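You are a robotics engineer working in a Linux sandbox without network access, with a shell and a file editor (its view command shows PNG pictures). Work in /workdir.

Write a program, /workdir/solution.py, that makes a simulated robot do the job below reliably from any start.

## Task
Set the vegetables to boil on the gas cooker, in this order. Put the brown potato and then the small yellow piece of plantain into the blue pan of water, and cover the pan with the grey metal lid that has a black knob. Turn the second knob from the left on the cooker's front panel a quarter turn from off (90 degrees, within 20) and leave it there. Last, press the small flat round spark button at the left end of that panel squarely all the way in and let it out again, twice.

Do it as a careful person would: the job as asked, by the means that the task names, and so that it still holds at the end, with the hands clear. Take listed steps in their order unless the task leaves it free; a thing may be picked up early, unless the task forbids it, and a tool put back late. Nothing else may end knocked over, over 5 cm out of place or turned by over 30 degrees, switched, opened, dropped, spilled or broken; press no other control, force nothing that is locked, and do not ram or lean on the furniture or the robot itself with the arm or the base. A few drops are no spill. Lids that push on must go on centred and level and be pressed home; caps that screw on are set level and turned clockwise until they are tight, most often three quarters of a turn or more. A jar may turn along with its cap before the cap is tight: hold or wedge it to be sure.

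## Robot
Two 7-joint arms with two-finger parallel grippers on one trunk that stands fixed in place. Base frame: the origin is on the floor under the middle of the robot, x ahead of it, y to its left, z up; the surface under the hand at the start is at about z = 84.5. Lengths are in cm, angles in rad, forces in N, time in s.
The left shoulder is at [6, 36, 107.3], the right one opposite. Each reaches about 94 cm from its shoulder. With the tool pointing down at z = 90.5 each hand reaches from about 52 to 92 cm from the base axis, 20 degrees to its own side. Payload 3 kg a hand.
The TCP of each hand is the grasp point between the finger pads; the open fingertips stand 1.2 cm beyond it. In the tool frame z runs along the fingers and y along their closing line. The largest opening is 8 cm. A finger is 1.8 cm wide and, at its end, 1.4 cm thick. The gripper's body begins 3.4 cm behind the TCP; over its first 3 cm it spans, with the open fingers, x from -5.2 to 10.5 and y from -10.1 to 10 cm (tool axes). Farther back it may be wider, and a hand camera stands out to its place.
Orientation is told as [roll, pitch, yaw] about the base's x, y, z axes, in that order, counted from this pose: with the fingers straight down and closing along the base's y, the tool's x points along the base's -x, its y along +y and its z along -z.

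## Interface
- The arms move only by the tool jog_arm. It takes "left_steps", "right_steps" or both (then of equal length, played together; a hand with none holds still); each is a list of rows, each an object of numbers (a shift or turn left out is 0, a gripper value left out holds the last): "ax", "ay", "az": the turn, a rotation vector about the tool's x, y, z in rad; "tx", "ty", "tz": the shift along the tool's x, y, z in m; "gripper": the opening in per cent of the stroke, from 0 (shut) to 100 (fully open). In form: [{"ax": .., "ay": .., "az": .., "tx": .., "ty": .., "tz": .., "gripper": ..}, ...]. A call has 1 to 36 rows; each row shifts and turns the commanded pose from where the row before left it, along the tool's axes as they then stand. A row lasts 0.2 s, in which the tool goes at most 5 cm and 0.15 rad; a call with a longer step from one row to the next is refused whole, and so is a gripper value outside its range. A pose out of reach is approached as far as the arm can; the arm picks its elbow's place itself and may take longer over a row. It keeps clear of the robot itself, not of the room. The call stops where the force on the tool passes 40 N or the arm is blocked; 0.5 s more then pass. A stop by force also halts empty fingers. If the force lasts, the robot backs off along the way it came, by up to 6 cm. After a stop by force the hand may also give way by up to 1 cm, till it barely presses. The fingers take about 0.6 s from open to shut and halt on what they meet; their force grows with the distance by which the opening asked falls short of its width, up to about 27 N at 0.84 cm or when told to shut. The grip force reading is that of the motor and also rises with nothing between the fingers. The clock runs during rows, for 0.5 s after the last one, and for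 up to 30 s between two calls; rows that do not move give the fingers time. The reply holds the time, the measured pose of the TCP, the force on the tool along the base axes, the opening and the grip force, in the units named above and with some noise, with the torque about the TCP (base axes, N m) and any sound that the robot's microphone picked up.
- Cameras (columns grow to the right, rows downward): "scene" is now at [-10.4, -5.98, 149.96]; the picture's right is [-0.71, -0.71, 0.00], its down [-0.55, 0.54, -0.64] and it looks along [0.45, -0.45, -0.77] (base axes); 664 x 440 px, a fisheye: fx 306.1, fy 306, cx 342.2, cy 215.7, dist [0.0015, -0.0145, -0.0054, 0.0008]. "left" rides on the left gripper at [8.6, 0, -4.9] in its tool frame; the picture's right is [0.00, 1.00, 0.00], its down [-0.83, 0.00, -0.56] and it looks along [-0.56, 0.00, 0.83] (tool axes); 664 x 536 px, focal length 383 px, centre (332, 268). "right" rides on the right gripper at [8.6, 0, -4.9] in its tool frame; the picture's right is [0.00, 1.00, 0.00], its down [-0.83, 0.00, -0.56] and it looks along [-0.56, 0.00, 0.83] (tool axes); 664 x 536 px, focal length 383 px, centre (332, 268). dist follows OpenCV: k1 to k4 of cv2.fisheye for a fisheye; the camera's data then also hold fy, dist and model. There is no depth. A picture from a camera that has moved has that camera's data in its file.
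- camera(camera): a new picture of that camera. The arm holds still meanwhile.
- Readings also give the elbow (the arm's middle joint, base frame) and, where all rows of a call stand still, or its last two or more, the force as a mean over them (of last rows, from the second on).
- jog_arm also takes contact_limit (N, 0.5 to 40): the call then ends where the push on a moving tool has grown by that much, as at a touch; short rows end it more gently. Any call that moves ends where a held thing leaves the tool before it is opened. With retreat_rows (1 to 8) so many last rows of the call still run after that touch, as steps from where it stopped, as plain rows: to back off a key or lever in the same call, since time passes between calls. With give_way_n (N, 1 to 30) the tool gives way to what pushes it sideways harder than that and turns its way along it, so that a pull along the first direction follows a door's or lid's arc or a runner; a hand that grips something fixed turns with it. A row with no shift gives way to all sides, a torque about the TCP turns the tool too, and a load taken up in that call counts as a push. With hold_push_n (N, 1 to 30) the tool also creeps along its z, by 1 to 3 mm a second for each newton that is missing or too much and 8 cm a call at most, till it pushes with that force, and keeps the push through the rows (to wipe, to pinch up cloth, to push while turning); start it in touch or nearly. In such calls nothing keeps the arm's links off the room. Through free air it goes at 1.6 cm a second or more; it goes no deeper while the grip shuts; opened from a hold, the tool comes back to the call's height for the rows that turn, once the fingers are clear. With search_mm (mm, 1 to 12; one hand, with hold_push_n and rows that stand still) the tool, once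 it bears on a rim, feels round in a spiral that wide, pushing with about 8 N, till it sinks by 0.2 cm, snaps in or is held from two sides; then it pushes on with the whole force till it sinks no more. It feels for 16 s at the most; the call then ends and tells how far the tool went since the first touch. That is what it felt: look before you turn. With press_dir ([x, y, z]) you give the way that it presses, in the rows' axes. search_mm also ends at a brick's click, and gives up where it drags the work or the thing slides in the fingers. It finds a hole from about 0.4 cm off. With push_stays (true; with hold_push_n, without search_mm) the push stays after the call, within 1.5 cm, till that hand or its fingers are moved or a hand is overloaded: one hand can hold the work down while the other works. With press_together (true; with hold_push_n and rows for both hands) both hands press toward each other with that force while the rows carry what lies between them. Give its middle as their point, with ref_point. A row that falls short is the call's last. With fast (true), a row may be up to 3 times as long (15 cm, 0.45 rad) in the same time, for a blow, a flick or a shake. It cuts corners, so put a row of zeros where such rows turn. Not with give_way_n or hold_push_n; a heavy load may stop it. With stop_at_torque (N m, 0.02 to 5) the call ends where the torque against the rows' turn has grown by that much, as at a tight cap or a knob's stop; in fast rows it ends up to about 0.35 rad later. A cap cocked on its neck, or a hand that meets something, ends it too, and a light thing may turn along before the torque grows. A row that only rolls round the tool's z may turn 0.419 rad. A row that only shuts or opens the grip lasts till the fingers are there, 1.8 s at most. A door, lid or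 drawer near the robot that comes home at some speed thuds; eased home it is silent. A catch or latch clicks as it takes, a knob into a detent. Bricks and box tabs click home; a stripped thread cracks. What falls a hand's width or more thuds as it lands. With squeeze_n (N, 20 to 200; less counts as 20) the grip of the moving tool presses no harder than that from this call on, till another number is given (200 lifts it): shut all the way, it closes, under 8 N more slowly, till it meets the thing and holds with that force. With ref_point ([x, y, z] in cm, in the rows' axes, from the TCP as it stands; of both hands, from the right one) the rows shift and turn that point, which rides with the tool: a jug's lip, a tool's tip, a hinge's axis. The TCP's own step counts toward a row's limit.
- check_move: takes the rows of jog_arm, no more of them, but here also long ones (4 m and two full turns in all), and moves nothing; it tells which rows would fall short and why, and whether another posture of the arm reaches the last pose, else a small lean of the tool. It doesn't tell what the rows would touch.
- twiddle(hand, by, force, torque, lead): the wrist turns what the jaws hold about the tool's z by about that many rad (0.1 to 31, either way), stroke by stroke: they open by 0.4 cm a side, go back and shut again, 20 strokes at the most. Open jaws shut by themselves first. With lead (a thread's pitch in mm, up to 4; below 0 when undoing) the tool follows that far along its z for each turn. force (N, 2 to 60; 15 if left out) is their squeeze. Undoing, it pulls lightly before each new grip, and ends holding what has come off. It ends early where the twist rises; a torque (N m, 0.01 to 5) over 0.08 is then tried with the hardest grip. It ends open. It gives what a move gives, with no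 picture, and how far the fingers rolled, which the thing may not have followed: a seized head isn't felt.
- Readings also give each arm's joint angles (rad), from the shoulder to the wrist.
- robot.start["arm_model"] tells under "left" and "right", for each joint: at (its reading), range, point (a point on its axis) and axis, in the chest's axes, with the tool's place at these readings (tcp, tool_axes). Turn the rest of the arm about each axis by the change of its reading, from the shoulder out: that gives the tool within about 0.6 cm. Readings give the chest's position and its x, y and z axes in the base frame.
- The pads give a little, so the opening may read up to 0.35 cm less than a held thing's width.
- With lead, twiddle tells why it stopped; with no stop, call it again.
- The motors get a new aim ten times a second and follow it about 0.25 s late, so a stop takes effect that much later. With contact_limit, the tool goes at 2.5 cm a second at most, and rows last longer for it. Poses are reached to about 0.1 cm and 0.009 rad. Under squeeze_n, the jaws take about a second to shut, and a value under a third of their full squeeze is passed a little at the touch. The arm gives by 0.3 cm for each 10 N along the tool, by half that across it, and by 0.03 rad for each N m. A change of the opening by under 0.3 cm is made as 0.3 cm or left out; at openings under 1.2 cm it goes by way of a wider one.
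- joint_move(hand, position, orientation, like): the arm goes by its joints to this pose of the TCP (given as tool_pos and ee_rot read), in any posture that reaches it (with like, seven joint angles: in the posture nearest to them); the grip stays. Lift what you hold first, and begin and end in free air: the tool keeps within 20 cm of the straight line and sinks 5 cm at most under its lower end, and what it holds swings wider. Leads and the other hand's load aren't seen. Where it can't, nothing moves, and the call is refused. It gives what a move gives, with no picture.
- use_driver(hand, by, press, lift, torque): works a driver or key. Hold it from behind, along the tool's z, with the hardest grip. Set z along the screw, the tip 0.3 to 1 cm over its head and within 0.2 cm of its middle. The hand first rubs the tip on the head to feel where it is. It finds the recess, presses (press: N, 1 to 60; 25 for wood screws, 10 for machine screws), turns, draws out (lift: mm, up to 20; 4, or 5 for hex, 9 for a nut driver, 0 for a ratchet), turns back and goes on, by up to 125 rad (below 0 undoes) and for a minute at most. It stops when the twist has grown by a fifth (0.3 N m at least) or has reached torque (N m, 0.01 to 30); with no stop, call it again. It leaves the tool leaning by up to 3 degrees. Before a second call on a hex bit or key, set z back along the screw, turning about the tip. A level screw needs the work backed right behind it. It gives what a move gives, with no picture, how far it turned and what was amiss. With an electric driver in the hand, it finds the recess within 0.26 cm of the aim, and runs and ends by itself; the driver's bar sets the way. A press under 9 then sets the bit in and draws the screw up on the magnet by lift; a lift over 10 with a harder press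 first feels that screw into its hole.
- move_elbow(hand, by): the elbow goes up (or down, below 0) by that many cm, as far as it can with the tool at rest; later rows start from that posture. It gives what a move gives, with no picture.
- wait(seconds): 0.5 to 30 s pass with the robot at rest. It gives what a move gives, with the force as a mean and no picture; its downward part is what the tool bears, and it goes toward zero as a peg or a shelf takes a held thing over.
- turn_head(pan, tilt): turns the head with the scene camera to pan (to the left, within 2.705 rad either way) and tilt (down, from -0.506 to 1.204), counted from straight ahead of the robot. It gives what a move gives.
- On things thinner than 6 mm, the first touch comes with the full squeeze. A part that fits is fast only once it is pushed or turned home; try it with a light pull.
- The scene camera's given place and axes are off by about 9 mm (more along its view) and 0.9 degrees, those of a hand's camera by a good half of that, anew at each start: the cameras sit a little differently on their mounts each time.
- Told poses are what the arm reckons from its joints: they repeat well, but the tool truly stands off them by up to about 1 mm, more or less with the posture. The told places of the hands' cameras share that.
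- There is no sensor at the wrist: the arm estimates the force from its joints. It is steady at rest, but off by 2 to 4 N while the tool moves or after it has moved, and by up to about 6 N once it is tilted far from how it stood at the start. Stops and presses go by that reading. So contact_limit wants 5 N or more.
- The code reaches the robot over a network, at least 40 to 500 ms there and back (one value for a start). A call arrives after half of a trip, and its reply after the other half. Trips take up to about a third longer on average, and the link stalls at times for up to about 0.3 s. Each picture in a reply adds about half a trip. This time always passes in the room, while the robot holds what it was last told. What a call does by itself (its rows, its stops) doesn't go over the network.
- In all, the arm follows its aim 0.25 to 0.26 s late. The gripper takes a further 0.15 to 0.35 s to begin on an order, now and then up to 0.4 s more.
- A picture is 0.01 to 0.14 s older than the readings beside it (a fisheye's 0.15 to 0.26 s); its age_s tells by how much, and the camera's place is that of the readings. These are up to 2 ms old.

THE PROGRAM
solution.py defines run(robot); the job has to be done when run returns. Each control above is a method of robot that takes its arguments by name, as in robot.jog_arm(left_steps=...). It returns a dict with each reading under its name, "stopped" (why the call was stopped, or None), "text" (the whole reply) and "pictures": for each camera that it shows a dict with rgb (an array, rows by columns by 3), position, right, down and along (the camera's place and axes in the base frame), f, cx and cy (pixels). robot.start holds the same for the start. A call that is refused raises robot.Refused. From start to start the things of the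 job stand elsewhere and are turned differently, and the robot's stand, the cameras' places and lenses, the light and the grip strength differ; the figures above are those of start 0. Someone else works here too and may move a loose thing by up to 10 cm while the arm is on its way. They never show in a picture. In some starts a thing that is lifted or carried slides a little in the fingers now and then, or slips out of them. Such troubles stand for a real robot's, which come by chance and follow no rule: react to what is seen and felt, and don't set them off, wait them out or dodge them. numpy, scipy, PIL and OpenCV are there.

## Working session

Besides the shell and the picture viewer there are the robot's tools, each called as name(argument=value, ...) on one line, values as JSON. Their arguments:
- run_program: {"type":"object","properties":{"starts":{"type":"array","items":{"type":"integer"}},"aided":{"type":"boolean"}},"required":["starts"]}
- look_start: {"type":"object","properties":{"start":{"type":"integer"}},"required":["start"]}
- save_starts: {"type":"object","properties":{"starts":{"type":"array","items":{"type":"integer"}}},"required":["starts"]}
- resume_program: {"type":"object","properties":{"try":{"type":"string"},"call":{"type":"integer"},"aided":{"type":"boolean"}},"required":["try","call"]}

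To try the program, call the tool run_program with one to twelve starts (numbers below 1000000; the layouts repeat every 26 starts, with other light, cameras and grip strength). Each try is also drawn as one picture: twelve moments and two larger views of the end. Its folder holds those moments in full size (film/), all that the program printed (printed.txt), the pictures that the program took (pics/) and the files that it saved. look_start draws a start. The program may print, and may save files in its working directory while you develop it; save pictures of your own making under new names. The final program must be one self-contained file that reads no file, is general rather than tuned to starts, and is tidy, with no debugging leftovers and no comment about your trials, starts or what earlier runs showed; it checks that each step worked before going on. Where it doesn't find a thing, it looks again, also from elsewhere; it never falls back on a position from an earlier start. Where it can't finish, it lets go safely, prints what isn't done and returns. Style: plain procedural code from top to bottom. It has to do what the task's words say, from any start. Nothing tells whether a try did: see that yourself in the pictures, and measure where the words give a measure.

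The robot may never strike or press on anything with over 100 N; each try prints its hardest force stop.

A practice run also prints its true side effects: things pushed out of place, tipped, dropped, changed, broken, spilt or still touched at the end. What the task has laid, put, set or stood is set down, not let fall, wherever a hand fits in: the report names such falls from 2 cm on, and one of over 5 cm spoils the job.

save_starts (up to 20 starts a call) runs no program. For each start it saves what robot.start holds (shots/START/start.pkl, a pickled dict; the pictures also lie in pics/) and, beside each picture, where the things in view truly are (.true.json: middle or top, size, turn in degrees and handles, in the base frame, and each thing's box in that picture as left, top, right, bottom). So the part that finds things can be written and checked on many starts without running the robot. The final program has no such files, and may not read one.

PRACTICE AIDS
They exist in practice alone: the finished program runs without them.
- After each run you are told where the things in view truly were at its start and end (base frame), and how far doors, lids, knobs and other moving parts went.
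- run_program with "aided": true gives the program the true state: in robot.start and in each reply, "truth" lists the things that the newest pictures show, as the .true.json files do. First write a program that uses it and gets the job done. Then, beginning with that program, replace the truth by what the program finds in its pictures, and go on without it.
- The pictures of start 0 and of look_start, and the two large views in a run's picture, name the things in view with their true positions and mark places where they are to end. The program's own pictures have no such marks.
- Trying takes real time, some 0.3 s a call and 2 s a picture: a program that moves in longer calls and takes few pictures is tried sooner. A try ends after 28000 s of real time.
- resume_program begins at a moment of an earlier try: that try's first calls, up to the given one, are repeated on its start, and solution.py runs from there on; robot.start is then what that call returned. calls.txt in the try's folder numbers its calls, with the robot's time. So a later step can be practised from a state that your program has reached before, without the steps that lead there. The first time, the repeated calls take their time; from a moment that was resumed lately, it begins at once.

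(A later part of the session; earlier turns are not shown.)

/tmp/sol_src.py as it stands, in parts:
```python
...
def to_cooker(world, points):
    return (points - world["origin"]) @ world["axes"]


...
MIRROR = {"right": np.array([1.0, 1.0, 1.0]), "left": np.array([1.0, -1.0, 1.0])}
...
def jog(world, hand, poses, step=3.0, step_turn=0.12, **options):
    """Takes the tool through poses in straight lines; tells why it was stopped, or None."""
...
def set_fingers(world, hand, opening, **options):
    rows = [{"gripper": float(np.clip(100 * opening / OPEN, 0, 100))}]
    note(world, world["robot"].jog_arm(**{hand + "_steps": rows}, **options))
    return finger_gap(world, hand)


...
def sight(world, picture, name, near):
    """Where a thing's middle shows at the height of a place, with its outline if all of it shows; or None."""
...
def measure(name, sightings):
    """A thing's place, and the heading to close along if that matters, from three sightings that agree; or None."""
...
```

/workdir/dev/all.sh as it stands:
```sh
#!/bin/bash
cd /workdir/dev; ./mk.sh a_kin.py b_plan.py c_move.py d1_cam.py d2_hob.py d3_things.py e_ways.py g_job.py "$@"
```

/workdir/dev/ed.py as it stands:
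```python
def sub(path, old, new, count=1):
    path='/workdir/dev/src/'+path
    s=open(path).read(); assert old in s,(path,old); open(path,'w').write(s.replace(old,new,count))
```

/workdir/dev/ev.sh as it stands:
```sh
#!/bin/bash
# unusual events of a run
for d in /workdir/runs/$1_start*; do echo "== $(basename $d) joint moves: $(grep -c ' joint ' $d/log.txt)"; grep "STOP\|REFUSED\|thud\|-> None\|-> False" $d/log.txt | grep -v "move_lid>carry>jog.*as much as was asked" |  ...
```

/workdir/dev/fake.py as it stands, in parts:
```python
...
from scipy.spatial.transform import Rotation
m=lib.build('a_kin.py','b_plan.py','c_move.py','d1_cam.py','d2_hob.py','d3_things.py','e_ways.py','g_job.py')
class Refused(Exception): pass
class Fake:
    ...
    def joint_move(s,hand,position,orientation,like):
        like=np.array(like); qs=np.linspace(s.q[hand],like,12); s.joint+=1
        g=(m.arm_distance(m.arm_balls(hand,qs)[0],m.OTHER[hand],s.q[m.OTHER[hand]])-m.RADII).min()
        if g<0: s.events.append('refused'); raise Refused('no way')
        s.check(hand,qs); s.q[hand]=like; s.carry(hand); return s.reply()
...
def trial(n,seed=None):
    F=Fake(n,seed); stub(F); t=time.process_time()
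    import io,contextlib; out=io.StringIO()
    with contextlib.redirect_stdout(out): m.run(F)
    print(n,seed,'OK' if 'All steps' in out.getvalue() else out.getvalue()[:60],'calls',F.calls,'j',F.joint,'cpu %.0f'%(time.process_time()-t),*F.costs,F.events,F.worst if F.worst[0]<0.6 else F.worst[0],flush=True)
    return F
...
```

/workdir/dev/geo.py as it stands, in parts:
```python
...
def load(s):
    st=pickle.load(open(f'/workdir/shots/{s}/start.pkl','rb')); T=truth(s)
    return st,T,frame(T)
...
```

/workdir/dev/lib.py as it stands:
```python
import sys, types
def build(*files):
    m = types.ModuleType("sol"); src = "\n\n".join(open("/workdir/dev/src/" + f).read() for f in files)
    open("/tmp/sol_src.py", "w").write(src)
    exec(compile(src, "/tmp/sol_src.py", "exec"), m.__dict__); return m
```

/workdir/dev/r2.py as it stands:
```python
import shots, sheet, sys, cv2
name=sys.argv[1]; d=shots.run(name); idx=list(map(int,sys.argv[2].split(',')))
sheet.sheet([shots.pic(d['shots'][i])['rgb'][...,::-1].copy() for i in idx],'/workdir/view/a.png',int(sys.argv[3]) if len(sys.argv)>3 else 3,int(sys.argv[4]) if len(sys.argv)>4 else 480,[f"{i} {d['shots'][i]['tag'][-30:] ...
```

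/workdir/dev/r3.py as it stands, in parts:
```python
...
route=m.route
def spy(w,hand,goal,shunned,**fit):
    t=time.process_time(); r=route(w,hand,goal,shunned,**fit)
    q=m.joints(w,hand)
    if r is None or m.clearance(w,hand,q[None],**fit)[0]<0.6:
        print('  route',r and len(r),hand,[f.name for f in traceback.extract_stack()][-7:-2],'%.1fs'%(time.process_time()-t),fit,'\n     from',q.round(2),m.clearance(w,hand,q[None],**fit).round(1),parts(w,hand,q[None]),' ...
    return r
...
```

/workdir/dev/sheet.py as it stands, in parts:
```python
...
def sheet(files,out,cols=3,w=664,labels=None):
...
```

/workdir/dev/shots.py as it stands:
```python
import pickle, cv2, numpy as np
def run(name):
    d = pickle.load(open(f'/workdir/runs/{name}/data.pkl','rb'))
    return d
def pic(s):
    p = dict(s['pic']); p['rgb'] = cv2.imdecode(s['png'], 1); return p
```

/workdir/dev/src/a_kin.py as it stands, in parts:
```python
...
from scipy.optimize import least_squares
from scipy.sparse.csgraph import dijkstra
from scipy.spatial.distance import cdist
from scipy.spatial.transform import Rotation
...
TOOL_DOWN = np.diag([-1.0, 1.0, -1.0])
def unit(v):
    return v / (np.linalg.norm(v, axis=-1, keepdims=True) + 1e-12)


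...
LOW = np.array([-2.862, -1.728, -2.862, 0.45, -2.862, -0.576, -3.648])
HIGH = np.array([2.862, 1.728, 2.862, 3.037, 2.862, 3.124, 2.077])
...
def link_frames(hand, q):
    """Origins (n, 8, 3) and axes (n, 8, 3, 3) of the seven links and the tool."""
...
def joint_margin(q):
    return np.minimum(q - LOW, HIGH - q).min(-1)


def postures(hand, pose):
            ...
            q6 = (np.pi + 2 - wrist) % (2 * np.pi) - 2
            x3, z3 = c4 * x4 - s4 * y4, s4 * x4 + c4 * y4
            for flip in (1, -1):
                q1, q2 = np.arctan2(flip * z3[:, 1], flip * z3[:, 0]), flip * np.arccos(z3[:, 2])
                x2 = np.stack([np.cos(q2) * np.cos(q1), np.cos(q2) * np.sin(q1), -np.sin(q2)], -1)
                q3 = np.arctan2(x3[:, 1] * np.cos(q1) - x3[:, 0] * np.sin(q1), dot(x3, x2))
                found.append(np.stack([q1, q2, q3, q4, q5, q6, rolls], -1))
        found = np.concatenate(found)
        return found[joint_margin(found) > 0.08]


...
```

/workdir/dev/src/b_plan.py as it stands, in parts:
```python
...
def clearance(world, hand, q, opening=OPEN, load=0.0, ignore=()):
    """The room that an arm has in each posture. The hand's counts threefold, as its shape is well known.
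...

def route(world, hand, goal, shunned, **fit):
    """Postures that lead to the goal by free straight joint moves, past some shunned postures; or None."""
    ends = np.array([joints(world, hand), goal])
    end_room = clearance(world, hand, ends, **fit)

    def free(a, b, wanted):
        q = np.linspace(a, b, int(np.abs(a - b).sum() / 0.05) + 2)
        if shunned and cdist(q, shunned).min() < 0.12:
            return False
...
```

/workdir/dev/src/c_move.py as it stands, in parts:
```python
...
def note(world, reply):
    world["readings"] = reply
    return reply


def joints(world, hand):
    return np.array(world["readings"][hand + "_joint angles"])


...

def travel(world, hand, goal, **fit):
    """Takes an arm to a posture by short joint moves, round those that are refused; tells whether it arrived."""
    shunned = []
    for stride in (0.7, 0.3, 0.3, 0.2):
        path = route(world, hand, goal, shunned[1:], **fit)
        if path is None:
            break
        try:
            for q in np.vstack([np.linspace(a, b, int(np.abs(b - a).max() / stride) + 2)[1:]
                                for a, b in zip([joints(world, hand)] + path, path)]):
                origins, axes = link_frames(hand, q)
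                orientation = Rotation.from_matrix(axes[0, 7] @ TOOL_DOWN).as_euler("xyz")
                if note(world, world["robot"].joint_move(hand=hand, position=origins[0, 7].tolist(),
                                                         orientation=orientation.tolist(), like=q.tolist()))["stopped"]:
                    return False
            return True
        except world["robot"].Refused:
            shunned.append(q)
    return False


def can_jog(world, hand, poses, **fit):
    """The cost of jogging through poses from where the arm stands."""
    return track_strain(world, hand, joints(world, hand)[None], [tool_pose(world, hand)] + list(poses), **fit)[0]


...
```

```bash
cd /workdir/dev; cp -r src /tmp/src_bak1; cat > e2.py <<'E'
from ed import sub
s=open('/workdir/dev/src/b_plan.py').read()
s=s[:s.index('def route(')]+'''def route(world, hand, goal, **fit):
    """Postures that lead to the goal by free straight joint moves, or None. Random trees grow from both ends."""
    ends, random = np.array([joints(world, hand), goal]), world["random"]
    end_room = clearance(world, hand, ends, **fit)

    def free(starts, goals, wanted):
        q = np.linspace(starts, goals, int(np.abs(starts - goals).sum(-1).max() / 0.07) + 2)
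        needed = np.minimum(wanted, (end_room - 0.4 + 4 * cdist(q.reshape(-1, 7), ends)).min(1))
        return (clearance(world, hand, q.reshape(-1, 7), **fit) > needed).reshape(len(q), -1).all(0)

    trees, paths = [end[None] for end in ends], [[[end]] for end in ends]
    for age in np.linspace(0, 1, 120):
        wanted, distances = min(4.0, 4.6 - 3 * age), cdist(trees[0][-20:], trees[1][-1500:])
        first, second = np.arange(-len(distances), 0), distances.argmin(1) - distances.shape[1]
        nearest = np.argsort(distances.min(1))[:2]
        for pair in nearest[free(trees[0][first[nearest]], trees[1][second[nearest]], wanted)][:1]:
            ahead, path = np.array(paths[0][first[pair]] + paths[1][second[pair]][::-1]), []
            while len(ahead) > 1:
                ahead = ahead[np.flatnonzero(np.r_[True, free(ahead[0], ahead[1:], wanted)])[1:].max(initial=1):]
                path.append(ahead[0])
            return path
        for side, tree in enumerate(trees):
            aims = ends[0] + random.uniform(size=(20, 1)) * (goal - ends[0]) + (0.4 + age) * random.normal(size=(20, 7))
            aims[:6] = trees[1 - side][random.integers(len(trees[1 - side]), size=6)]
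            parents = cdist(aims, tree).argmin(1)
            tips = np.clip(tree[parents] + 0.35 * unit(aims - tree[parents]), LOW + 0.15, HIGH - 0.15)
            grown = free(tree[parents], tips, wanted)
            trees[side] = np.vstack([tree, tips[grown]])
            paths[side] += [paths[side][parent] + [tip] for parent, tip in zip(parents[grown], tips[grown])]
    return None
'''
open('/workdir/dev/src/b_plan.py','w').write(s)
s=open('/workdir/dev/src/c_move.py').read()
s=s[:s.index('def travel(')]+'''def travel(world, hand, goal, **fit):
    """Takes an arm to a posture by short joint moves; tells whether it arrived."""
    path = route(world, hand, goal, **fit)
    for start, end in zip([joints(world, hand), *path], path):
        for q in np.linspace(start, end, int(np.abs(end - start).max() / 0.7) + 2)[1:]:
            origins, axes = link_frames(hand, q)
            orientation = Rotation.from_matrix(axes[0, 7] @ TOOL_DOWN).as_euler("xyz")
            try:
                reply = world["robot"].joint_move(hand=hand, position=origins[0, 7].tolist(),
                                                  orientation=orientation.tolist(), like=q.tolist())
            except world["robot"].Refused:
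                return False
            if note(world, reply)["stopped"]:
                return False
    return bool(path)


'''+s[s.index('def can_jog('):]
open('/workdir/dev/src/c_move.py','w').write(s)
sub('b_plan.py','''            paths[side] += [paths[side][parent] + [tip] for parent, tip in zip(parents[grown], tips[grown])]
    return None''','''            paths[side] += [paths[side][parent] + [tip] for parent, tip in zip(parents[grown], tips[grown])]
    return []''')
sub('b_plan.py','free straight joint moves, or None. Random','free straight joint moves, if any. Random')
sub('a_kin.py','''        return found[joint_margin(found) > 0.08]''','''        return found[(joint_margin(found) > 0.08) & (np.abs(found[:, 2]) < 1.65)]''')
sub('a_kin.py','from scipy.sparse.csgraph import dijkstra\n','')
E
python e2.py; sed -i 's/def spy(w,hand,goal,shunned,\*\*fit)/def spy(w,hand,goal,**fit)/; s/route(w,hand,goal,shunned,\*\*fit)/route(w,hand,goal,**fit)/; s/if r is None or m.clearance(w,hand,q\[None\],\*\*fit)\[0\]<0.6/if not r/' r3.py
sed -i "s/F.worst if F.worst\[0\]<0.6 else F.worst\[0\]/F.worst[0]/" fake.py
export OMP_NUM_THREADS=1 OPENBLAS_NUM_THREADS=1; (timeout 550 python fake.py 0 1 2 3 4 5 6 7 8 9 10 11 12 > /tmp/f1.txt 2>&1 &  timeout 550 python fake.py 13 14 15 16 17 18 19 20 21 22 23 24 25 > /tmp/f2.txt 2>&1; wait); cat /tmp/f1.txt /tmp/f2.txt | cut -c1-200
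```

```text
0 None OK calls 133 j 44 cpu 11 taker1 lower1 taker1 lower1 taker2 turnl9 presl1 [] 1.2
1 None OK calls 147 j 63 cpu 12 taker1 lower1 taker1 lower1 taker2 turnr5 presr5 [] 2.5
2 None OK calls 159 j 71 cpu 15 takel4 lowel2 takel6 lowel5 taker2 turnl1 presl0 [] 0.1
3 None OK calls 145 j 59 cpu 13 takel2 lowel1 taker2 lower1 taker2 turnl1 presl0 [] -0.1
4 None OK calls 137 j 49 cpu 11 takel6 lowel4 taker2 lower1 taker2 turnl1 presl0 [] -2.0
5 None OK calls 145 j 58 cpu 13 takel1 lowel1 takel2 lowel2 taker2 turnl1 presl0 [] 0.9
6 None OK calls 153 j 66 cpu 13 takel1 lowel1 taker2 lower1 taker2 turnl1 presl0 [] 0.7
7 None OK calls 139 j 51 cpu 15 takel1 lowel1 takel2 lowel2 taker2 turnr1 presr1 [] 1.8
8 None OK calls 126 j 37 cpu 10 takel2 lowel1 takel1 lowel1 taker2 turnr1 presr1 [] 0.4
9 None OK calls 135 j 46 cpu 11 takel6 lowel5 taker3 lower1 taker2 turnr2 presr1 [] 2.1
10 None OK calls 126 j 34 cpu 10 taker1 lower1 taker2 lower1 taker1 turnl3 presl1 [] -0.1
11 None OK calls 120 j 30 cpu 7 takel1 lowel1 takel2 lowel2 taker2 turnr1 presr1 [] 2.4
12 None OK calls 142 j 54 cpu 9 taker1 lower1 takel9 lowel7 taker2 turnl1 presl0 [] -1.5
13 None OK calls 137 j 33 cpu 11 taker19 taker3 lower1 taker1 lower1 taker6 turnr3 presr3 [] 1.1
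14 None OK calls 124 j 35 cpu 7 takel3 lowel1 takel2 lowel2 taker2 turnr1 presr1 [] 1.7
15 None OK calls 168 j 80 cpu 18 takel1 lowel1 takel4 lowel3 taker2 turnl1 presl0 [] 0.0
16 None OK calls 134 j 44 cpu 10 takel13 lowel6 taker8 lower5 taker3 turnr1 presr1 [] 2.5
17 None OK calls 149 j 62 cpu 12 takel1 lowel1 taker2 lower1 taker2 turnl1 presl0 [] -0.7
18 None OK calls 148 j 61 cpu 13 takel1 lowel1 takel4 lowel4 taker2 turnl1 presl0 [] 0.5
19 None OK calls 133 j 42 cpu 11 taker2 lower1 taker1 lower1 taker2 turnl3 presl1 [] 1.1
20 None OK calls 145 j 54 cpu 13 taker2 lower1 takel4 lowel3 taker2 turnl1 presl0 [] 0.2
21 None OK calls 150 j 63 cpu 13 takel2 lowel1 takel4 lowel4 taker2 turnl1 presl0 [] 0.3
22 None OK calls 127 j 38 cpu 10 takel3 lowel1 takel1 lowel1 taker2 turnr1 presr1 [] 0.0
23 None OK calls 156 j 69 cpu 13 takel1 lowel1 taker5 lower1 taker2 turnl1 presl0 [] 2.7
24 None OK calls 167 j 81 cpu 13 takel1 lowel1 takel4 lowel3 taker2 turnl1 presl0 [] 0.2
25 None OK calls 117 j 26 cpu 7 takel1 lowel1 takel2 lowel2 taker2 turnr1 presr1 [] 2.8
```

```bash
cd /workdir/dev; ./all.sh z_debug.py; export OMP_NUM_THREADS=1 OPENBLAS_NUM_THREADS=1; A=""; for s in 1 2 3; do for n in $(seq 0 25); do A="$A $n:$((s*100+n))"; done; done; nohup python fake.py $A > /tmp/f3.txt 2>&1 &
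```

```text
(no output)
```

run_program(starts=[0,27,2,19], aided=true)

```text
start 0: the program ran to its end; ended at 247 s after 169 calls; force stops 1, the hardest at 40 N; side effects: none; picture: runs/028_start0/film.png
truly, at the start (base frame, cm): potato middle [84.1, -40.8, 91.2], turned 142.0 degrees; milk pan middle [44.3, -57.6, 91.9], turned -135.0 degrees; fried plantain piece middle [63.0, -17.7, 89.9], turned -49.0 degrees; pot lid middle [37.8, -74.6, 89.9], turned -135.0 degrees; front left ring knob middle [31.7, -44.0, 79.8], turned to 0.0 degrees (shut 0.0, open 150.0); spark button middle [43.1, -33.7, 79.6], slid to -0.0 (shut 0.0, open 0.3)
truly, at the end (base frame, cm): milk pan middle [44.2, -57.6, 91.9], turned -135.0 degrees; pot lid middle [49.1, -52.7, 98.4], turned -134.0 degrees; front left ring knob middle [31.7, -44.0, 79.8], turned to 89.8 degrees (shut 0.0, open 150.0); spark button middle [43.1, -33.7, 79.6], slid to -0.0 (shut 0.0, open 0.3); burner cap middle [49.2, -52.6, 86.3], turned -135.0 degrees; back left ring knob middle [37.3, -38.3, 79.8], turned to 0.0 degrees (shut 0.0, open 150.0); pan support middle [57.4, -60.7, 86.1], turned -135.0 degrees
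truly, parts that move: front left ring knob turns from 0 (shut) to 150 (open) degrees: 0 at the start, 0 to 89.8 on the way, 89.8 at the end; spark button slides from 0 (shut) to 3 (open) mm: -0 at the start, -0 to 3 on the way, -0 at the end; back left ring knob turns from 0 (shut) to 150 (open) degrees: 0 at the start, 0 to 0 on the way, 0 at the end; front right ring knob turns from 0 (shut) to 150 (open) degrees: 0 at the start, 0 to 0 on the way, 0 at the end; back right ring knob turns from 0 (shut) to 150 (open) degrees: 0 at the start, 0 to 0 on the way, 0 at the end; oven knob turns from 0 (shut) to 190 (open) degrees: 0 at the start, 0 to 0 on the way, 0 at the end; hot tap turns from 0 (shut) to 120 (open) degrees: 0 at the start, 0 to 0 on the way, 0 at the end; oven door turns from 0 (shut) to 88 (open) degrees: -0 at the start, -0 to -0 on the way, -0 at the end
All steps are done.

start 27: the program ran to its end; ended at 285 s after 191 calls; force stops 0; side effects: none; picture: runs/028_start27/film.png
truly, at the start (base frame, cm): potato middle [75.8, -67.0, 91.2], turned 143.0 degrees; milk pan middle [40.7, -82.3, 91.9], turned -135.0 degrees; fried plantain piece middle [69.7, -61.5, 89.9], turned 71.0 degrees; pot lid middle [34.3, -99.3, 89.9], turned -135.0 degrees; front left ring knob middle [28.1, -68.7, 79.8], turned to 0.0 degrees (shut 0.0, open 150.0); spark button middle [39.6, -58.5, 79.6], slid to -0.0 (shut 0.0, open 0.3)
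truly, at the end (base frame, cm): milk pan middle [40.8, -82.3, 91.9], turned -135.0 degrees
truly, parts that move: front left ring knob turns from 0 (shut) to 150 (open) degrees: 0 at the start, 0 to 89.8 on the way, 89.8 at the end; spark button slides from 0 (shut) to 3 (open) mm: -0 at the start, -0 to 3 on the way, -0 at the end; front right ring knob turns from 0 (shut) to 150 (open) degrees: 0 at the start, 0 to 0 on the way, 0 at the end; back left ring knob turns from 0 (shut) to 150 (open) degrees: 0 at the start, 0 to 0 on the way, 0 at the end; back right ring knob turns from 0 (shut) to 150 (open) degrees: 0 at the start, 0 to 0 on the way, 0 at the end; oven knob turns from 0 (shut) to 190 (open) degrees: 0 at the start, 0 to 0 on the way, 0 at the end; hot tap turns from 0 (shut) to 120 (open) degrees: 0 at the start, 0 to 0 on the way, 0 at the end; oven door turns from 0 (shut) to 88 (open) degrees: -0 at the start, -0 to -0 on the way, -0 at the end
All steps are done.

start 2: the program ran to its end; ended at 295 s after 176 calls; force stops 0; side effects: none; picture: runs/028_start2/film.png
truly, at the start (base frame, cm): potato middle [67.0, 21.5, 91.2], turned -70.0 degrees; milk pan middle [77.0, -9.4, 91.9], turned -90.0 degrees; fried plantain piece middle [76.7, 25.4, 89.9], turned -135.0 degrees; pot lid middle [84.5, -26.0, 89.9], turned -90.0 degrees; front left ring knob middle [58.5, -8.7, 79.8], turned to 0.0 degrees (shut 0.0, open 150.0); spark button middle [59.3, 6.6, 79.6], slid to -0.0 (shut 0.0, open 0.3); burner cap middle [77.0, -26.0, 86.3], turned -90.0 degrees; back right ring knob middle [58.5, -24.7, 79.8], turned to 0.0 degrees (shut 0.0, open 150.0); oven knob middle [58.5, -33.2, 79.8], turned to 0.0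 degrees (shut 0.0, open 190.0); front right ring knob middle [58.5, -16.7, 79.8], turned to 0.0 degrees (shut 0.0, open 150.0); pan support middle [88.5, -26.0, 86.1], turned -90.0 degrees
truly, at the end (base frame, cm): milk pan middle [77.0, -9.5, 91.9], turned -90.0 degrees; pot lid middle [77.0, -2.3, 98.4], turned -90.0 degrees; front left ring knob middle [58.5, -8.7, 79.8], turned to 89.0 degrees (shut 0.0, open 150.0); spark button middle [59.3, 6.6, 79.6], slid to -0.0 (shut 0.0, open 0.3)
truly, parts that move: front left ring knob turns from 0 (shut) to 150 (open) degrees: 0 at the start, 0 to 89.8 on the way, 89 at the end; spark button slides from 0 (shut) to 3 (open) mm: -0 at the start, -0 to 3 on the way, -0 at the end; back right ring knob turns from 0 (shut) to 150 (open) degrees: 0 at the start, 0 to 0 on the way, 0 at the end; oven knob turns from 0 (shut) to 190 (open) degrees: 0 at the start, 0 to 0 on the way, 0 at the end; front right ring knob turns from 0 (shut) to 150 (open) degrees: 0 at the start, 0 to 0 on the way, 0 at the end; back left ring knob turns from 0 (shut) to 150 (open) degrees: 0 at the start, 0 to 0 on the way, 0 at the end; oven door turns from 0 (shut) to 88 (open) degrees: -0 at the start, -0 to -0 on the way, -0 at the end; hot tap turns from 0 (shut) to 120 (open) degrees: 0 at the start, 0 to 0 on the way, 0 at the end
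All steps are done.

start 19: the program ran to its end; ended at 258 s after 176 calls; force stops 1, the hardest at 40 N; side effects: none; picture: runs/028_start19/film.png
truly, at the start (base frame, cm): potato middle [90.8, -42.2, 91.2], turned -41.0 degrees; milk pan middle [47.8, -61.1, 91.9], turned -135.0 degrees; fried plantain piece middle [67.5, -38.5, 89.9], turned 79.0 degrees; pot lid middle [41.4, -78.1, 89.9], turned -135.0 degrees; front left ring knob middle [35.2, -47.5, 79.8], turned to 0.0 degrees (shut 0.0, open 150.0); spark button middle [46.6, -37.3, 79.6], slid to -0.0 (shut 0.0, open 0.3); back left ring knob middle [40.9, -41.8, 79.8], turned to 0.0 degrees (shut 0.0, open 150.0)
truly, at the end (base frame, cm): milk pan middle [47.7, -61.1, 91.9], turned -135.0 degrees; front left ring knob middle [35.2, -47.5, 79.8], turned to 90.0 degrees (shut 0.0, open 150.0); spark button middle [46.6, -37.3, 79.6], slid to -0.0 (shut 0.0, open 0.3); oven knob middle [17.9, -64.8, 79.8], turned to 0.0 degrees (shut 0.0, open 190.0)
truly, parts that move: front left ring knob turns from 0 (shut) to 150 (open) degrees: 0 at the start, 0 to 90 on the way, 90 at the end; spark button slides from 0 (shut) to 3 (open) mm: -0 at the start, -0 to 3 on the way, -0 at the end; back left ring knob turns from 0 (shut) to 150 (open) degrees: 0 at the start, 0 to 0 on the way, 0 at the end; front right ring knob turns from 0 (shut) to 150 (open) degrees: 0 at the start, 0 to 0 on the way, 0 at the end; back right ring knob turns from 0 (shut) to 150 (open) degrees: 0 at the start, 0 to 0 on the way, 0 at the end; oven knob turns from 0 (shut) to 190 (open) degrees: 0 at the start, 0 to 0 on the way, 0 at the end; hot tap turns from 0 (shut) to 120 (open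) degrees: 0 at the start, 0 to 0 on the way, 0 at the end; oven door turns from 0 (shut) to 88 (open) degrees: -0 at the start, -0 to -0 on the way, -0 at the end
All steps are done.
```

```bash
cd /workdir/dev; ./ev.sh 028; awk '$3!="OK" || $0!~/\[\] /' /tmp/f3.txt | cut -c1-250; wc -l /tmp/f3.txt
```

```text
== 028_start0 joint moves: 47
   = park left -> None cpu 0.0
   = glimpse potato -> None cpu 0.1
   = glimpse potato -> None cpu 0.1
   = glimpse potato -> None cpu 0.1
   = glimpse plantain -> None cpu 0.1
   = glimpse plantain -> None cpu 0.1
   = glimpse plantain -> None cpu 0.1
   = park left -> None cpu 0.0
   = glimpse plantain -> None cpu 0.0
   = pan_rim -> None cpu 0.0
   = glimpse plantain -> None cpu 0.0
   = pan_rim -> None cpu 0.0
== 028_start19 joint moves: 49
   = glimpse lid -> None cpu 0.1
   = glimpse lid -> None cpu 0.1
   = park left -> None cpu 0.0
   = glimpse lid -> None cpu 0.0
   = park left -> None cpu 0.0
   = park left -> None cpu 0.0
   = glimpse potato -> None cpu 0.1
   = glimpse potato -> None cpu 0.1
   = glimpse potato -> None cpu 0.1
   = glimpse plantain -> None cpu 0.1
   = glimpse plantain -> None cpu 0.1
   = glimpse plantain -> None cpu 0.1
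== 028_start2 joint moves: 55
   = glimpse potato -> None cpu 0.1
   = glimpse plantain -> None cpu 0.1
   = park left -> None cpu 0.2
   = glimpse potato -> None cpu 0.1
   = glimpse potato -> None cpu 0.1
   = glimpse potato -> None cpu 0.1
   = glimpse plantain -> None cpu 0.1
   = glimpse plantain -> None cpu 0.1
   = glimpse plantain -> None cpu 0.1
   = park left -> None cpu 0.0
   = pan_rim -> None cpu 0.0
   = pan_rim -> None cpu 0.0
== 028_start27 joint moves: 52
   = glimpse lid -> None cpu 0.1
   = glimpse lid -> None cpu 0.1
   = glimpse lid -> None cpu 0.1
   = glimpse lid -> None cpu 0.1
   = park left -> None cpu 0.0
   = park left -> None cpu 0.0
   = glimpse potato -> None cpu 0.1
   = glimpse potato -> None cpu 0.1
   = glimpse plantain -> None cpu 0.1
   = glimpse plantain -> None cpu 0.1
   = glimpse plantain -> None cpu 0.1
   = park left -> None cpu 0.0
16 116 Stopped: the plantain could not be put into the pan. Not don calls 99 j 41 cpu 15 takel6 lowel6 ['None:run>put_in_pan>take', 'None:run>put_in_pan>take', 'None:run>put_in_pan>take', 'None:run>put_in_pan>take', 'None:run>put_in_pan>take', 'None:
16 216 Stopped: the potato could not be put into the pan. Not done: calls 65 j 26 cpu 27 ['None:run>put_in_pan>take', 'None:run>put_in_pan>take', 'None:run>put_in_pan>take', 'None:run>put_in_pan>take', 'None:run>put_in_pan>take', 'None:run>put_in_pan
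9 309 Stopped: the plantain could not be put into the pan. Not don calls 97 j 43 cpu 13 taker1 lower1 ['None:run>put_in_pan>take', 'None:run>put_in_pan>take', 'None:run>put_in_pan>take', 'None:run>put_in_pan>take', 'None:run>put_in_pan>take', 'None:r
78 /tmp/f3.txt
```

```bash
cd /workdir/dev; cat > ev.sh <<'E'
#!/bin/bash
# unusual events of a run
for d in /workdir/runs/$1_start*; do L=$d/log.txt; echo "== $(basename $d) joint $(grep -c ' joint ' $L) pics $(grep -c ' pic ' $L) measures $(grep -c '= measure' $L) takes $(grep -c 'take>set_fingers.*w [0-9.]* 2\|close_gently \[' $L) $(tail -1 $d/printed.txt | cut -c1-80)"; grep "STOP\|REFUSED\|thud\|reach -> None\|measure.* -> None\|sight.* -> None\|read_panel -> None\|-> False\|search>" $L | grep -v "move_lid>carry>jog.*as much as was asked\| joint .*search>" | sed 's/the commanded pose is now.*//; s/stopped in //' | cut -c1-${2:-210} | head -${3:-12}; done
E
./ev.sh 028; grep -v " joint \|pic \|park" ../runs/028_start0/log.txt | tail -48 | cut -c1-200
```

```text
== 028_start0 joint 47 pics 34 measures 4 takes 3 All steps are done.
127 t191 jog_a l set_fingers [-1.8, 0.3, 80.1] w 1.61 0.2 F [2.0, -0.4, -1.7] STOP row 1 (left hand): the force on the tool passed its limit at 40 N (the readings are from after the 
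== 028_start19 joint 49 pics 36 measures 4 takes 1 All steps are done.
4 t15 jog_a r survey>search>reach>jog [15.7, -2.3, 107.4] w 8.0 0.0 F [-0.5, 1.3, -0.2] 
5 pic 0 right survey>survey>search>snap
6 t17 jog_a r survey>search>reach>jog [12.4, -19.1, 107.3] w 8.0 0.0 F [1.1, 2.3, -0.1] 
7 pic 1 right survey>survey>search>snap
136 t203 jog_a l set_fingers [-1.7, 0.1, 80.2] w 0.99 38.7 F [-0.6, -1.8, -0.1] STOP row 1 (left hand): the force on the tool passed its limit at 40 N (the readings are from after the 
137 t208 jog_a l jog [-1.8, 0.1, 80.3] w 0.93 38.6 F [0.6, 1.8, 0.7] heard: click STOP row 16 (left hand): the held thing left the tool; 
== 028_start2 joint 55 pics 34 measures 4 takes 3 All steps are done.
== 028_start27 joint 52 pics 43 measures 5 takes 3 All steps are done.
5 t18 jog_a r survey>search>reach>jog [14.4, -1.0, 107.1] w 8.0 0.0 F [0.3, 1.6, 0.1] 
6 pic 2 right survey>survey>search>snap
   = still_there right lid -> False cpu 0.0
103 t151 jog_a r move_lid>release>set_fingers [18.5, 6.3, 103.6] w 8.01 0.0 F [0.1, -0.6, -0.9] 
   = reach -> {'hand': 'right', 'cost': 2.0, 'total': 4.82} cpu 0.9
109 t161 jog_a r locate>inspect>look_round>jog [11.7, 4.8, 110.5] w 8.01 0.1 F [0.2, -2.5, -0.7] 
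   = pan_rim -> None cpu 0.0
   = glimpse lid -> [18.82, 6.2, 100.2] cpu 0.0
   = sight lid -> {'place': [18.58, 6.16, 100.2]} cpu 0.0
111 t164 jog_a r locate>inspect>look_round>jog [19.6, 1.7, 110.2] w 8.01 0.0 F [-0.1, -2.1, -0.5] 
   = pan_rim -> None cpu 0.0
   = glimpse lid -> [18.19, 5.7, 100.2] cpu 0.0
   = sight lid -> {'place': [18.53, 6.18, 100.2]} cpu 0.0
113 t166 jog_a r locate>inspect>look_round>jog [13.1, -3.7, 109.7] w 8.01 0.0 F [1.6, -1.4, 1.1] 
   = pan_rim -> None cpu 0.0
   = glimpse lid -> [18.57, 5.9, 100.2] cpu 0.0
   = sight lid -> {'place': [18.55, 6.05, 100.2]} cpu 0.0
   = measure lid -> {'place': [18.57, 6.14, 100.23], 'closing': None} cpu 0.0
119 t178 jog_a l view_panel>reach_view>reach>jog [-7.6, 5.9, 90.3] w 8.01 0.2 F [2.2, 0.4, -0.8] 
   = reach -> {'hand': 'left', 'cost': 2.83, 'total': 3.87} cpu 0.1
   = read_panel -> -0.03 cpu 0.0
   = reach -> {'hand': 'left', 'cost': 4.08, 'total': 9.48} cpu 1.1
125 t186 jog_a l set_fingers [-2.2, 0.5, 84.4] w 2.55 0.1 F [2.6, 0.5, -1.4] 
126 t190 jog_a l jog [-1.8, 0.0, 80.2] w 2.55 0.0 F [2.0, 0.2, 0.5] 
127 t191 jog_a l set_fingers [-1.8, 0.3, 80.1] w 1.61 0.2 F [2.0, -0.4, -1.7] STOP stopped in row 1 (left hand): the force on the tool passed its limit at 40 N (the readings are from after the 
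128 t195 jog_a l jog [-1.7, 0.4, 80.5] w 1.65 0.3 F [2.5, 10.0, 3.1] 
129 t196 jog_a l set_fingers [-1.8, 0.4, 80.6] w 2.62 0.1 F [1.3, 1.0, -0.7] heard: click 
130 t198 jog_a l jog [-3.5, 2.0, 80.9] w 2.62 0.0 F [2.7, -0.8, 0.0] 
131 t199 jog_a l set_fingers [-3.5, 2.0, 80.9] w 8.01 0.0 F [3.3, -0.8, -0.3] 
   = reach -> {'hand': 'left', 'cost': 1.83, 'total': 2.41} cpu 0.3
   = read_panel -> 1.58 cpu 0.0
   = reach -> {'hand': 'left', 'cost': 0.0, 'total': 0.98} cpu 0.2
146 t220 jog_a l set_fingers [-3.7, 15.3, 80.7] w 0.0 21.4 F [4.1, 0.7, -1.0] 
147 t221 jog_a l press_once>jog [-1.3, 15.3, 80.1] w 0.0 21.1 F [2.4, 0.4, -0.4] 
148 t222 jog_a l press_once [-1.1, 15.4, 80.1] w 0.0 21.2 F [2.3, -0.1, -0.5] 
149 t223 jog_a l press_once [-1.0, 15.3, 80.0] w 0.0 21.3 F [2.3, -0.2, -0.7] 
150 t224 jog_a l press_once [-0.8, 15.3, 80.0] w 0.0 21.5 F [2.2, 0.3, -0.8] 
151 t225 jog_a l press_once [-0.7, 15.3, 80.0] w 0.0 21.3 F [0.7, 0.9, 0.4] 
152 t226 jog_a l press_once [-0.5, 15.3, 79.9] w 0.0 21.0 F [0.1, 1.9, 0.6] heard: click 
153 t228 jog_a l press_once [-0.4, 15.3, 79.9] w 0.0 21.3 F [-6.6, 11.8, 5.9] 
154 t229 jog_a l press_once>jog [-1.7, 15.3, 80.2] w 0.0 21.1 F [3.4, -1.7, -0.7] 
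155 t230 jog_a l press_once>jog [-1.4, 15.3, 80.0] w 0.0 20.6 F [3.1, 0.1, -1.1] 
156 t231 jog_a l press_once [-1.2, 15.3, 80.0] w 0.0 21.2 F [2.9, 0.4, -0.9] 
157 t232 jog_a l press_once [-1.0, 15.2, 80.0] w 0.0 20.3 F [2.8, 0.2, -0.9] 
158 t233 jog_a l press_once [-0.9, 15.3, 80.0] w 0.0 21.1 F [2.6, 0.1, -1.0] 
159 t234 jog_a l press_once [-0.7, 15.3, 79.9] w 0.0 21.4 F [1.4, 1.3, -0.6] 
160 t235 jog_a l press_once [-0.6, 15.3, 79.9] w 0.0 21.0 F [0.6, 2.6, -1.7] heard: click 
161 t236 jog_a l press_once [-0.4, 15.3, 79.8] w 0.0 21.0 F [-6.3, 13.0, 4.3] 
162 t237 jog_a l press_once>jog [-1.8, 15.3, 80.3] w 0.0 21.0 F [3.9, -0.1, -1.3] 
163 t238 jog_a l jog [-3.8, 15.4, 80.6] w 0.0 20.7 F [3.2, 0.2, -1.1] 
164 t240 jog_a l set_fingers [-3.8, 15.3, 80.6] w 7.98 0.1 F [3.3, 0.6, -0.8] 
```

```bash
cd /workdir/dev; python - <<'E'
import fake, numpy as np
m=fake.m
for n,s in ((16,116),(16,216),(9,309)):
    F=fake.Fake(n,s); print(n,F.w['origin'].round(1),{k:(v.round(1).tolist(),[round(float(np.linalg.norm(F.things[k]-m.SHOULDER*m.MIRROR[h])),1) for h in m.HANDS]) for k,v in F.local.items() if k in('potato','plantain')})
import geo
for n in range(26):
    st,T,(o,R)=geo.load(n)
    print(n,o[:2].round(1),[(k[:6],m.to_cooker(dict(origin=o,axes=R),np.array(T[k]['centre']))[:2].round(0).tolist(),round(min(float(np.linalg.norm(np.array(T[k]['centre'])-m.SHOULDER*m.MIRROR[h])) for h in m.HANDS))) for k in ('potato','fried plantain piece') if k in T])
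E
```

```text
16 [ 63.8 -14.3   0. ] {'potato': ([10.0, 42.3, 91.2], [70.1, 94.6]), 'plantain': ([37.5, 44.2, 89.9], [96.9, 117.1])}
16 [ 64.9 -13.6   0. ] {'potato': ([36.2, 40.2, 91.2], [97.0, 115.1]), 'plantain': ([15.7, 38.5, 89.9], [77.4, 97.9])}
9 [ 58.9 -18.6   0. ] {'potato': ([12.2, 30.9, 91.2], [71.5, 82.8]), 'plantain': ([38.4, 38.9, 89.9], [94.8, 108.8])}
0 [ 31.7 -44. ] [('potato', [35.0, 39.0], 80), ('fried ', [4.0, 41.0], 62)]
1 [ 28.1 -68.7] [('potato', [33.0, 35.0], 78), ('fried ', [24.0, 35.0], 71)]
2 [58.5 -8.7] [('potato', [8.0, 30.0], 65), ('fried ', [18.0, 34.0], 74)]
3 [ 53.5 -13.7] [('potato', [38.0, 41.0], 88), ('fried ', [9.0, 35.0], 61)]
4 [ 53.5 -23.7] [('potato', [35.0, 42.0], 86), ('fried ', [14.0, 38.0], 67)]
5 [ 48.5 -18.7] [('potato', [11.0, 44.0], 57), ('fried ', [24.0, 29.0], 74)]
6 [ 53.5 -13.7] [('potato', [7.0, 44.0], 57), ('fried ', [10.0, 34.0], 62)]
7 [53.5 -8.7] [('potato', [4.0, 32.0], 55), ('fried ', [12.0, 40.0], 62)]
8 [53.5 -3.7] [('potato', [37.0, 36.0], 86), ('fried ', [16.0, 33.0], 66)]
9 [ 58.5 -18.7] [('potato', [31.0, 38.0], 87), ('fried ', [14.0, 39.0], 70)]
10 [ 35.2 -40.4] [('potato', [4.0, 33.0], 60), ('fried ', [33.0, 34.0], 79)]
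11 [58.5 -3.7] [('potato', [24.0, 39.0], 78), ('fried ', [5.0, 37.0], 60)]
12 [ 53.5 -23.7] [('potato', [3.0, 42.0], 56), ('fried ', [37.0, 41.0], 88)]
13 [ 58.5 -48.7] [('potato', [38.0, 37.0], 95), ('fried ', [13.0, 30.0], 70)]
14 [58.5 -3.7] [('potato', [32.0, 37.0], 86), ('fried ', [10.0, 43.0], 64)]
15 [ 53.5 -13.7] [('potato', [18.0, 30.0], 70), ('fried ', [37.0, 38.0], 87)]
16 [ 63.5 -13.7] [('potato', [32.0, 42.0], 92), ('fried ', [11.0, 38.0], 72)]
17 [ 53.5 -13.7] [('potato', [30.0, 31.0], 81), ('fried ', [6.0, 45.0], 57)]
18 [ 53.5 -13.7] [('potato', [25.0, 39.0], 75), ('fried ', [14.0, 40.0], 65)]
19 [ 35.2 -47.5] [('potato', [36.0, 43.0], 87), ('fried ', [16.0, 29.0], 64)]
20 [58.5 -8.7] [('potato', [3.0, 36.0], 59), ('fried ', [34.0, 39.0], 89)]
21 [ 53.5 -13.7] [('potato', [36.0, 34.0], 87), ('fried ', [23.0, 44.0], 73)]
22 [53.5 -3.7] [('potato', [36.0, 38.0], 85), ('fried ', [16.0, 32.0], 66)]
23 [ 53.5 -13.7] [('potato', [18.0, 32.0], 70), ('fried ', [27.0, 28.0], 79)]
24 [ 53.5 -13.7] [('potato', [7.0, 45.0], 57), ('fried ', [26.0, 40.0], 76)]
25 [58.5 -3.7] [('potato', [24.0, 32.0], 78), ('fried ', [6.0, 40.0], 61)]
```

```bash
cd /workdir/runs; for s in 19 2 27; do grep -A9 "read_panel" 028_start$s/log.txt | grep -v " joint \|pic \|park" | head -0; awk '/read_panel/{c++} c==1' 028_start$s/log.txt | grep -v " joint \|pic \|park" | cut -c1-150; done; grep -B12 -A3 "still_there right lid -> False" 028_start27/log.txt | cut -c1-150
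```

```text
   = read_panel -> -0.01 cpu 0.0
   = reach -> {'hand': 'left', 'cost': 1.46, 'total': 3.36} cpu 0.6
134 t200 jog_a l set_fingers [-3.6, 0.4, 82.0] w 2.62 0.1 F [-1.6, -2.0, 0.5] 
135 t202 jog_a l jog [-1.7, -0.0, 80.2] w 2.62 0.3 F [-0.2, 0.1, 0.2] 
136 t203 jog_a l set_fingers [-1.7, 0.1, 80.2] w 0.99 38.7 F [-0.6, -1.8, -0.1] STOP stopped in row 1 (left hand): the force on the tool passed its li
137 t208 jog_a l jog [-1.8, 0.1, 80.3] w 0.93 38.6 F [0.6, 1.8, 0.7] heard: click STOP stopped in row 16 (left hand): the held thing left the tool; th
138 t210 jog_a l set_fingers [-1.8, 0.1, 80.3] w 2.62 0.0 F [-0.2, -2.8, -0.7] 
139 t211 jog_a l jog [-4.1, 0.5, 80.9] w 2.62 0.1 F [-1.0, -1.7, -0.3] 
140 t212 jog_a l set_fingers [-4.1, 0.5, 80.9] w 8.0 0.0 F [-1.1, -1.6, -0.1] 
   = reach -> {'hand': 'left', 'cost': 1.83, 'total': 3.12} cpu 0.6
   = read_panel -> 0.01 cpu 0.0
   = reach -> {'hand': 'left', 'cost': 0.0, 'total': 0.92} cpu 0.1
144 t245 jog_a l set_fingers [-3.8, -0.1, 80.7] w 2.58 0.1 F [-1.3, -0.3, 0.9] 
145 t247 jog_a l jog [-1.5, 0.1, 80.2] w 2.58 0.2 F [-0.2, -1.1, 0.6] 
146 t249 jog_a l set_fingers [-1.6, -0.1, 80.2] w 0.88 28.0 F [-2.1, -3.1, 0.5] 
147 t253 jog_a l jog [-1.6, -0.1, 80.2] w 0.88 27.9 F [-3.4, -3.6, 0.9] heard: click 
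148 t254 jog_a l set_fingers [-1.6, 0.1, 80.1] w 2.55 0.0 F [-4.3, -2.1, 0.7] 
149 t255 jog_a l jog [-3.6, 0.1, 80.7] w 2.58 0.1 F [0.0, -0.2, 1.4] 
150 t257 jog_a l set_fingers [-3.6, 0.1, 80.7] w 7.99 0.1 F [-0.2, -0.3, 1.2] 
151 t261 jog_a l view_panel>reach_view>reach>jog [-12.4, 6.0, 83.2] w 7.99 0.1 F [0.0, 0.0, 2.3] 
   = reach -> {'hand': 'left', 'cost': 1.83, 'total': 2.56} cpu 0.1
   = read_panel -> 0.02 cpu 0.0
   = reach -> {'hand': 'right', 'cost': 1.46, 'total': 5.02} cpu 0.7
147 t219 jog_a r set_fingers [-3.5, -0.4, 81.9] w 2.6 0.0 F [1.2, 0.8, 0.5] 
148 t221 jog_a r jog [-1.8, 0.1, 80.3] w 2.57 0.1 F [-1.5, 4.0, 2.9] 
149 t222 jog_a r set_fingers [-1.8, -0.2, 80.2] w 1.05 25.7 F [-5.7, -0.1, 1.4] 
150 t226 jog_a r jog [-1.8, -0.2, 80.2] w 0.99 25.6 F [-12.4, 1.0, 5.3] heard: click 
151 t228 jog_a r set_fingers [-1.8, -0.2, 80.2] w 2.57 0.1 F [0.9, 0.4, 1.1] 
152 t229 jog_a r jog [-3.2, -1.8, 80.7] w 2.57 0.0 F [1.3, 0.3, 0.6] 
153 t231 jog_a r set_fingers [-3.2, -1.8, 80.7] w 8.0 0.1 F [0.9, 0.5, 0.7] 
   = reach -> {'hand': 'right', 'cost': 1.83, 'total': 3.24} cpu 0.3
98 t141 jog_a r locate>inspect>look_round>jog [16.2, -13.4, 101.5] w 8.0 0.0 F [0.8, 0.9, 2.1] 
99 pic 30 right cover_pan>locate>inspect>look_round>snap
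   = pan_rim -> None cpu 0.0
   = glimpse lid -> [25.58, -18.14, 91.7] cpu 0.0
   = sight lid -> {'place': [25.7, -17.74, 91.7]} cpu 0.0
   = measure lid -> {'place': [25.75, -17.77, 91.64], 'closing': None} cpu 0.0
   = park left -> None cpu 0.0
100 t145 jog_a r move_lid>take>reach>jog [25.8, -17.8, 99.9] w 8.0 0.1 F [0.1, 1.1, 0.4] 
   = reach -> {'hand': 'right', 'cost': 0.0, 'total': 1.72} cpu 1.9
101 pic 31 right cover_pan>move_lid>take>still_there>snap
   = glimpse lid -> [11.15, -21.81, 91.64] cpu 0.0
   = sight lid -> {'place': [11.15, -21.81, 91.64]} cpu 0.0
   = still_there right lid -> False cpu 0.0
   = park left -> None cpu 0.0
102 t150 jog_a r locate>inspect>look_round>reach_view>reach>jog [16.0, -21.9, 102.4] w 8.0 0.1 F [1.9, 0.3, 1.3] 
   = reach -> {'hand': 'right', 'cost': 0.0, 'total': 0.8} cpu 0.2
```

```bash
cd /workdir/dev; python r2.py 028_start27 0,1,2,31 2 560; python - <<'E'
import shots, sheet, cv2
ims=[]
for n in ('028_start0','028_start19'):
    d=shots.run(n); s=[s for s in d['shots'] if 'view_panel' in s['tag']]
    ims+=[shots.pic(x)['rgb'][...,::-1].copy()[130:400,150:520] for x in s[:2]]
sheet.sheet(ims,'/workdir/view/b.png',2,600)
E
```

```text
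(no output)
```

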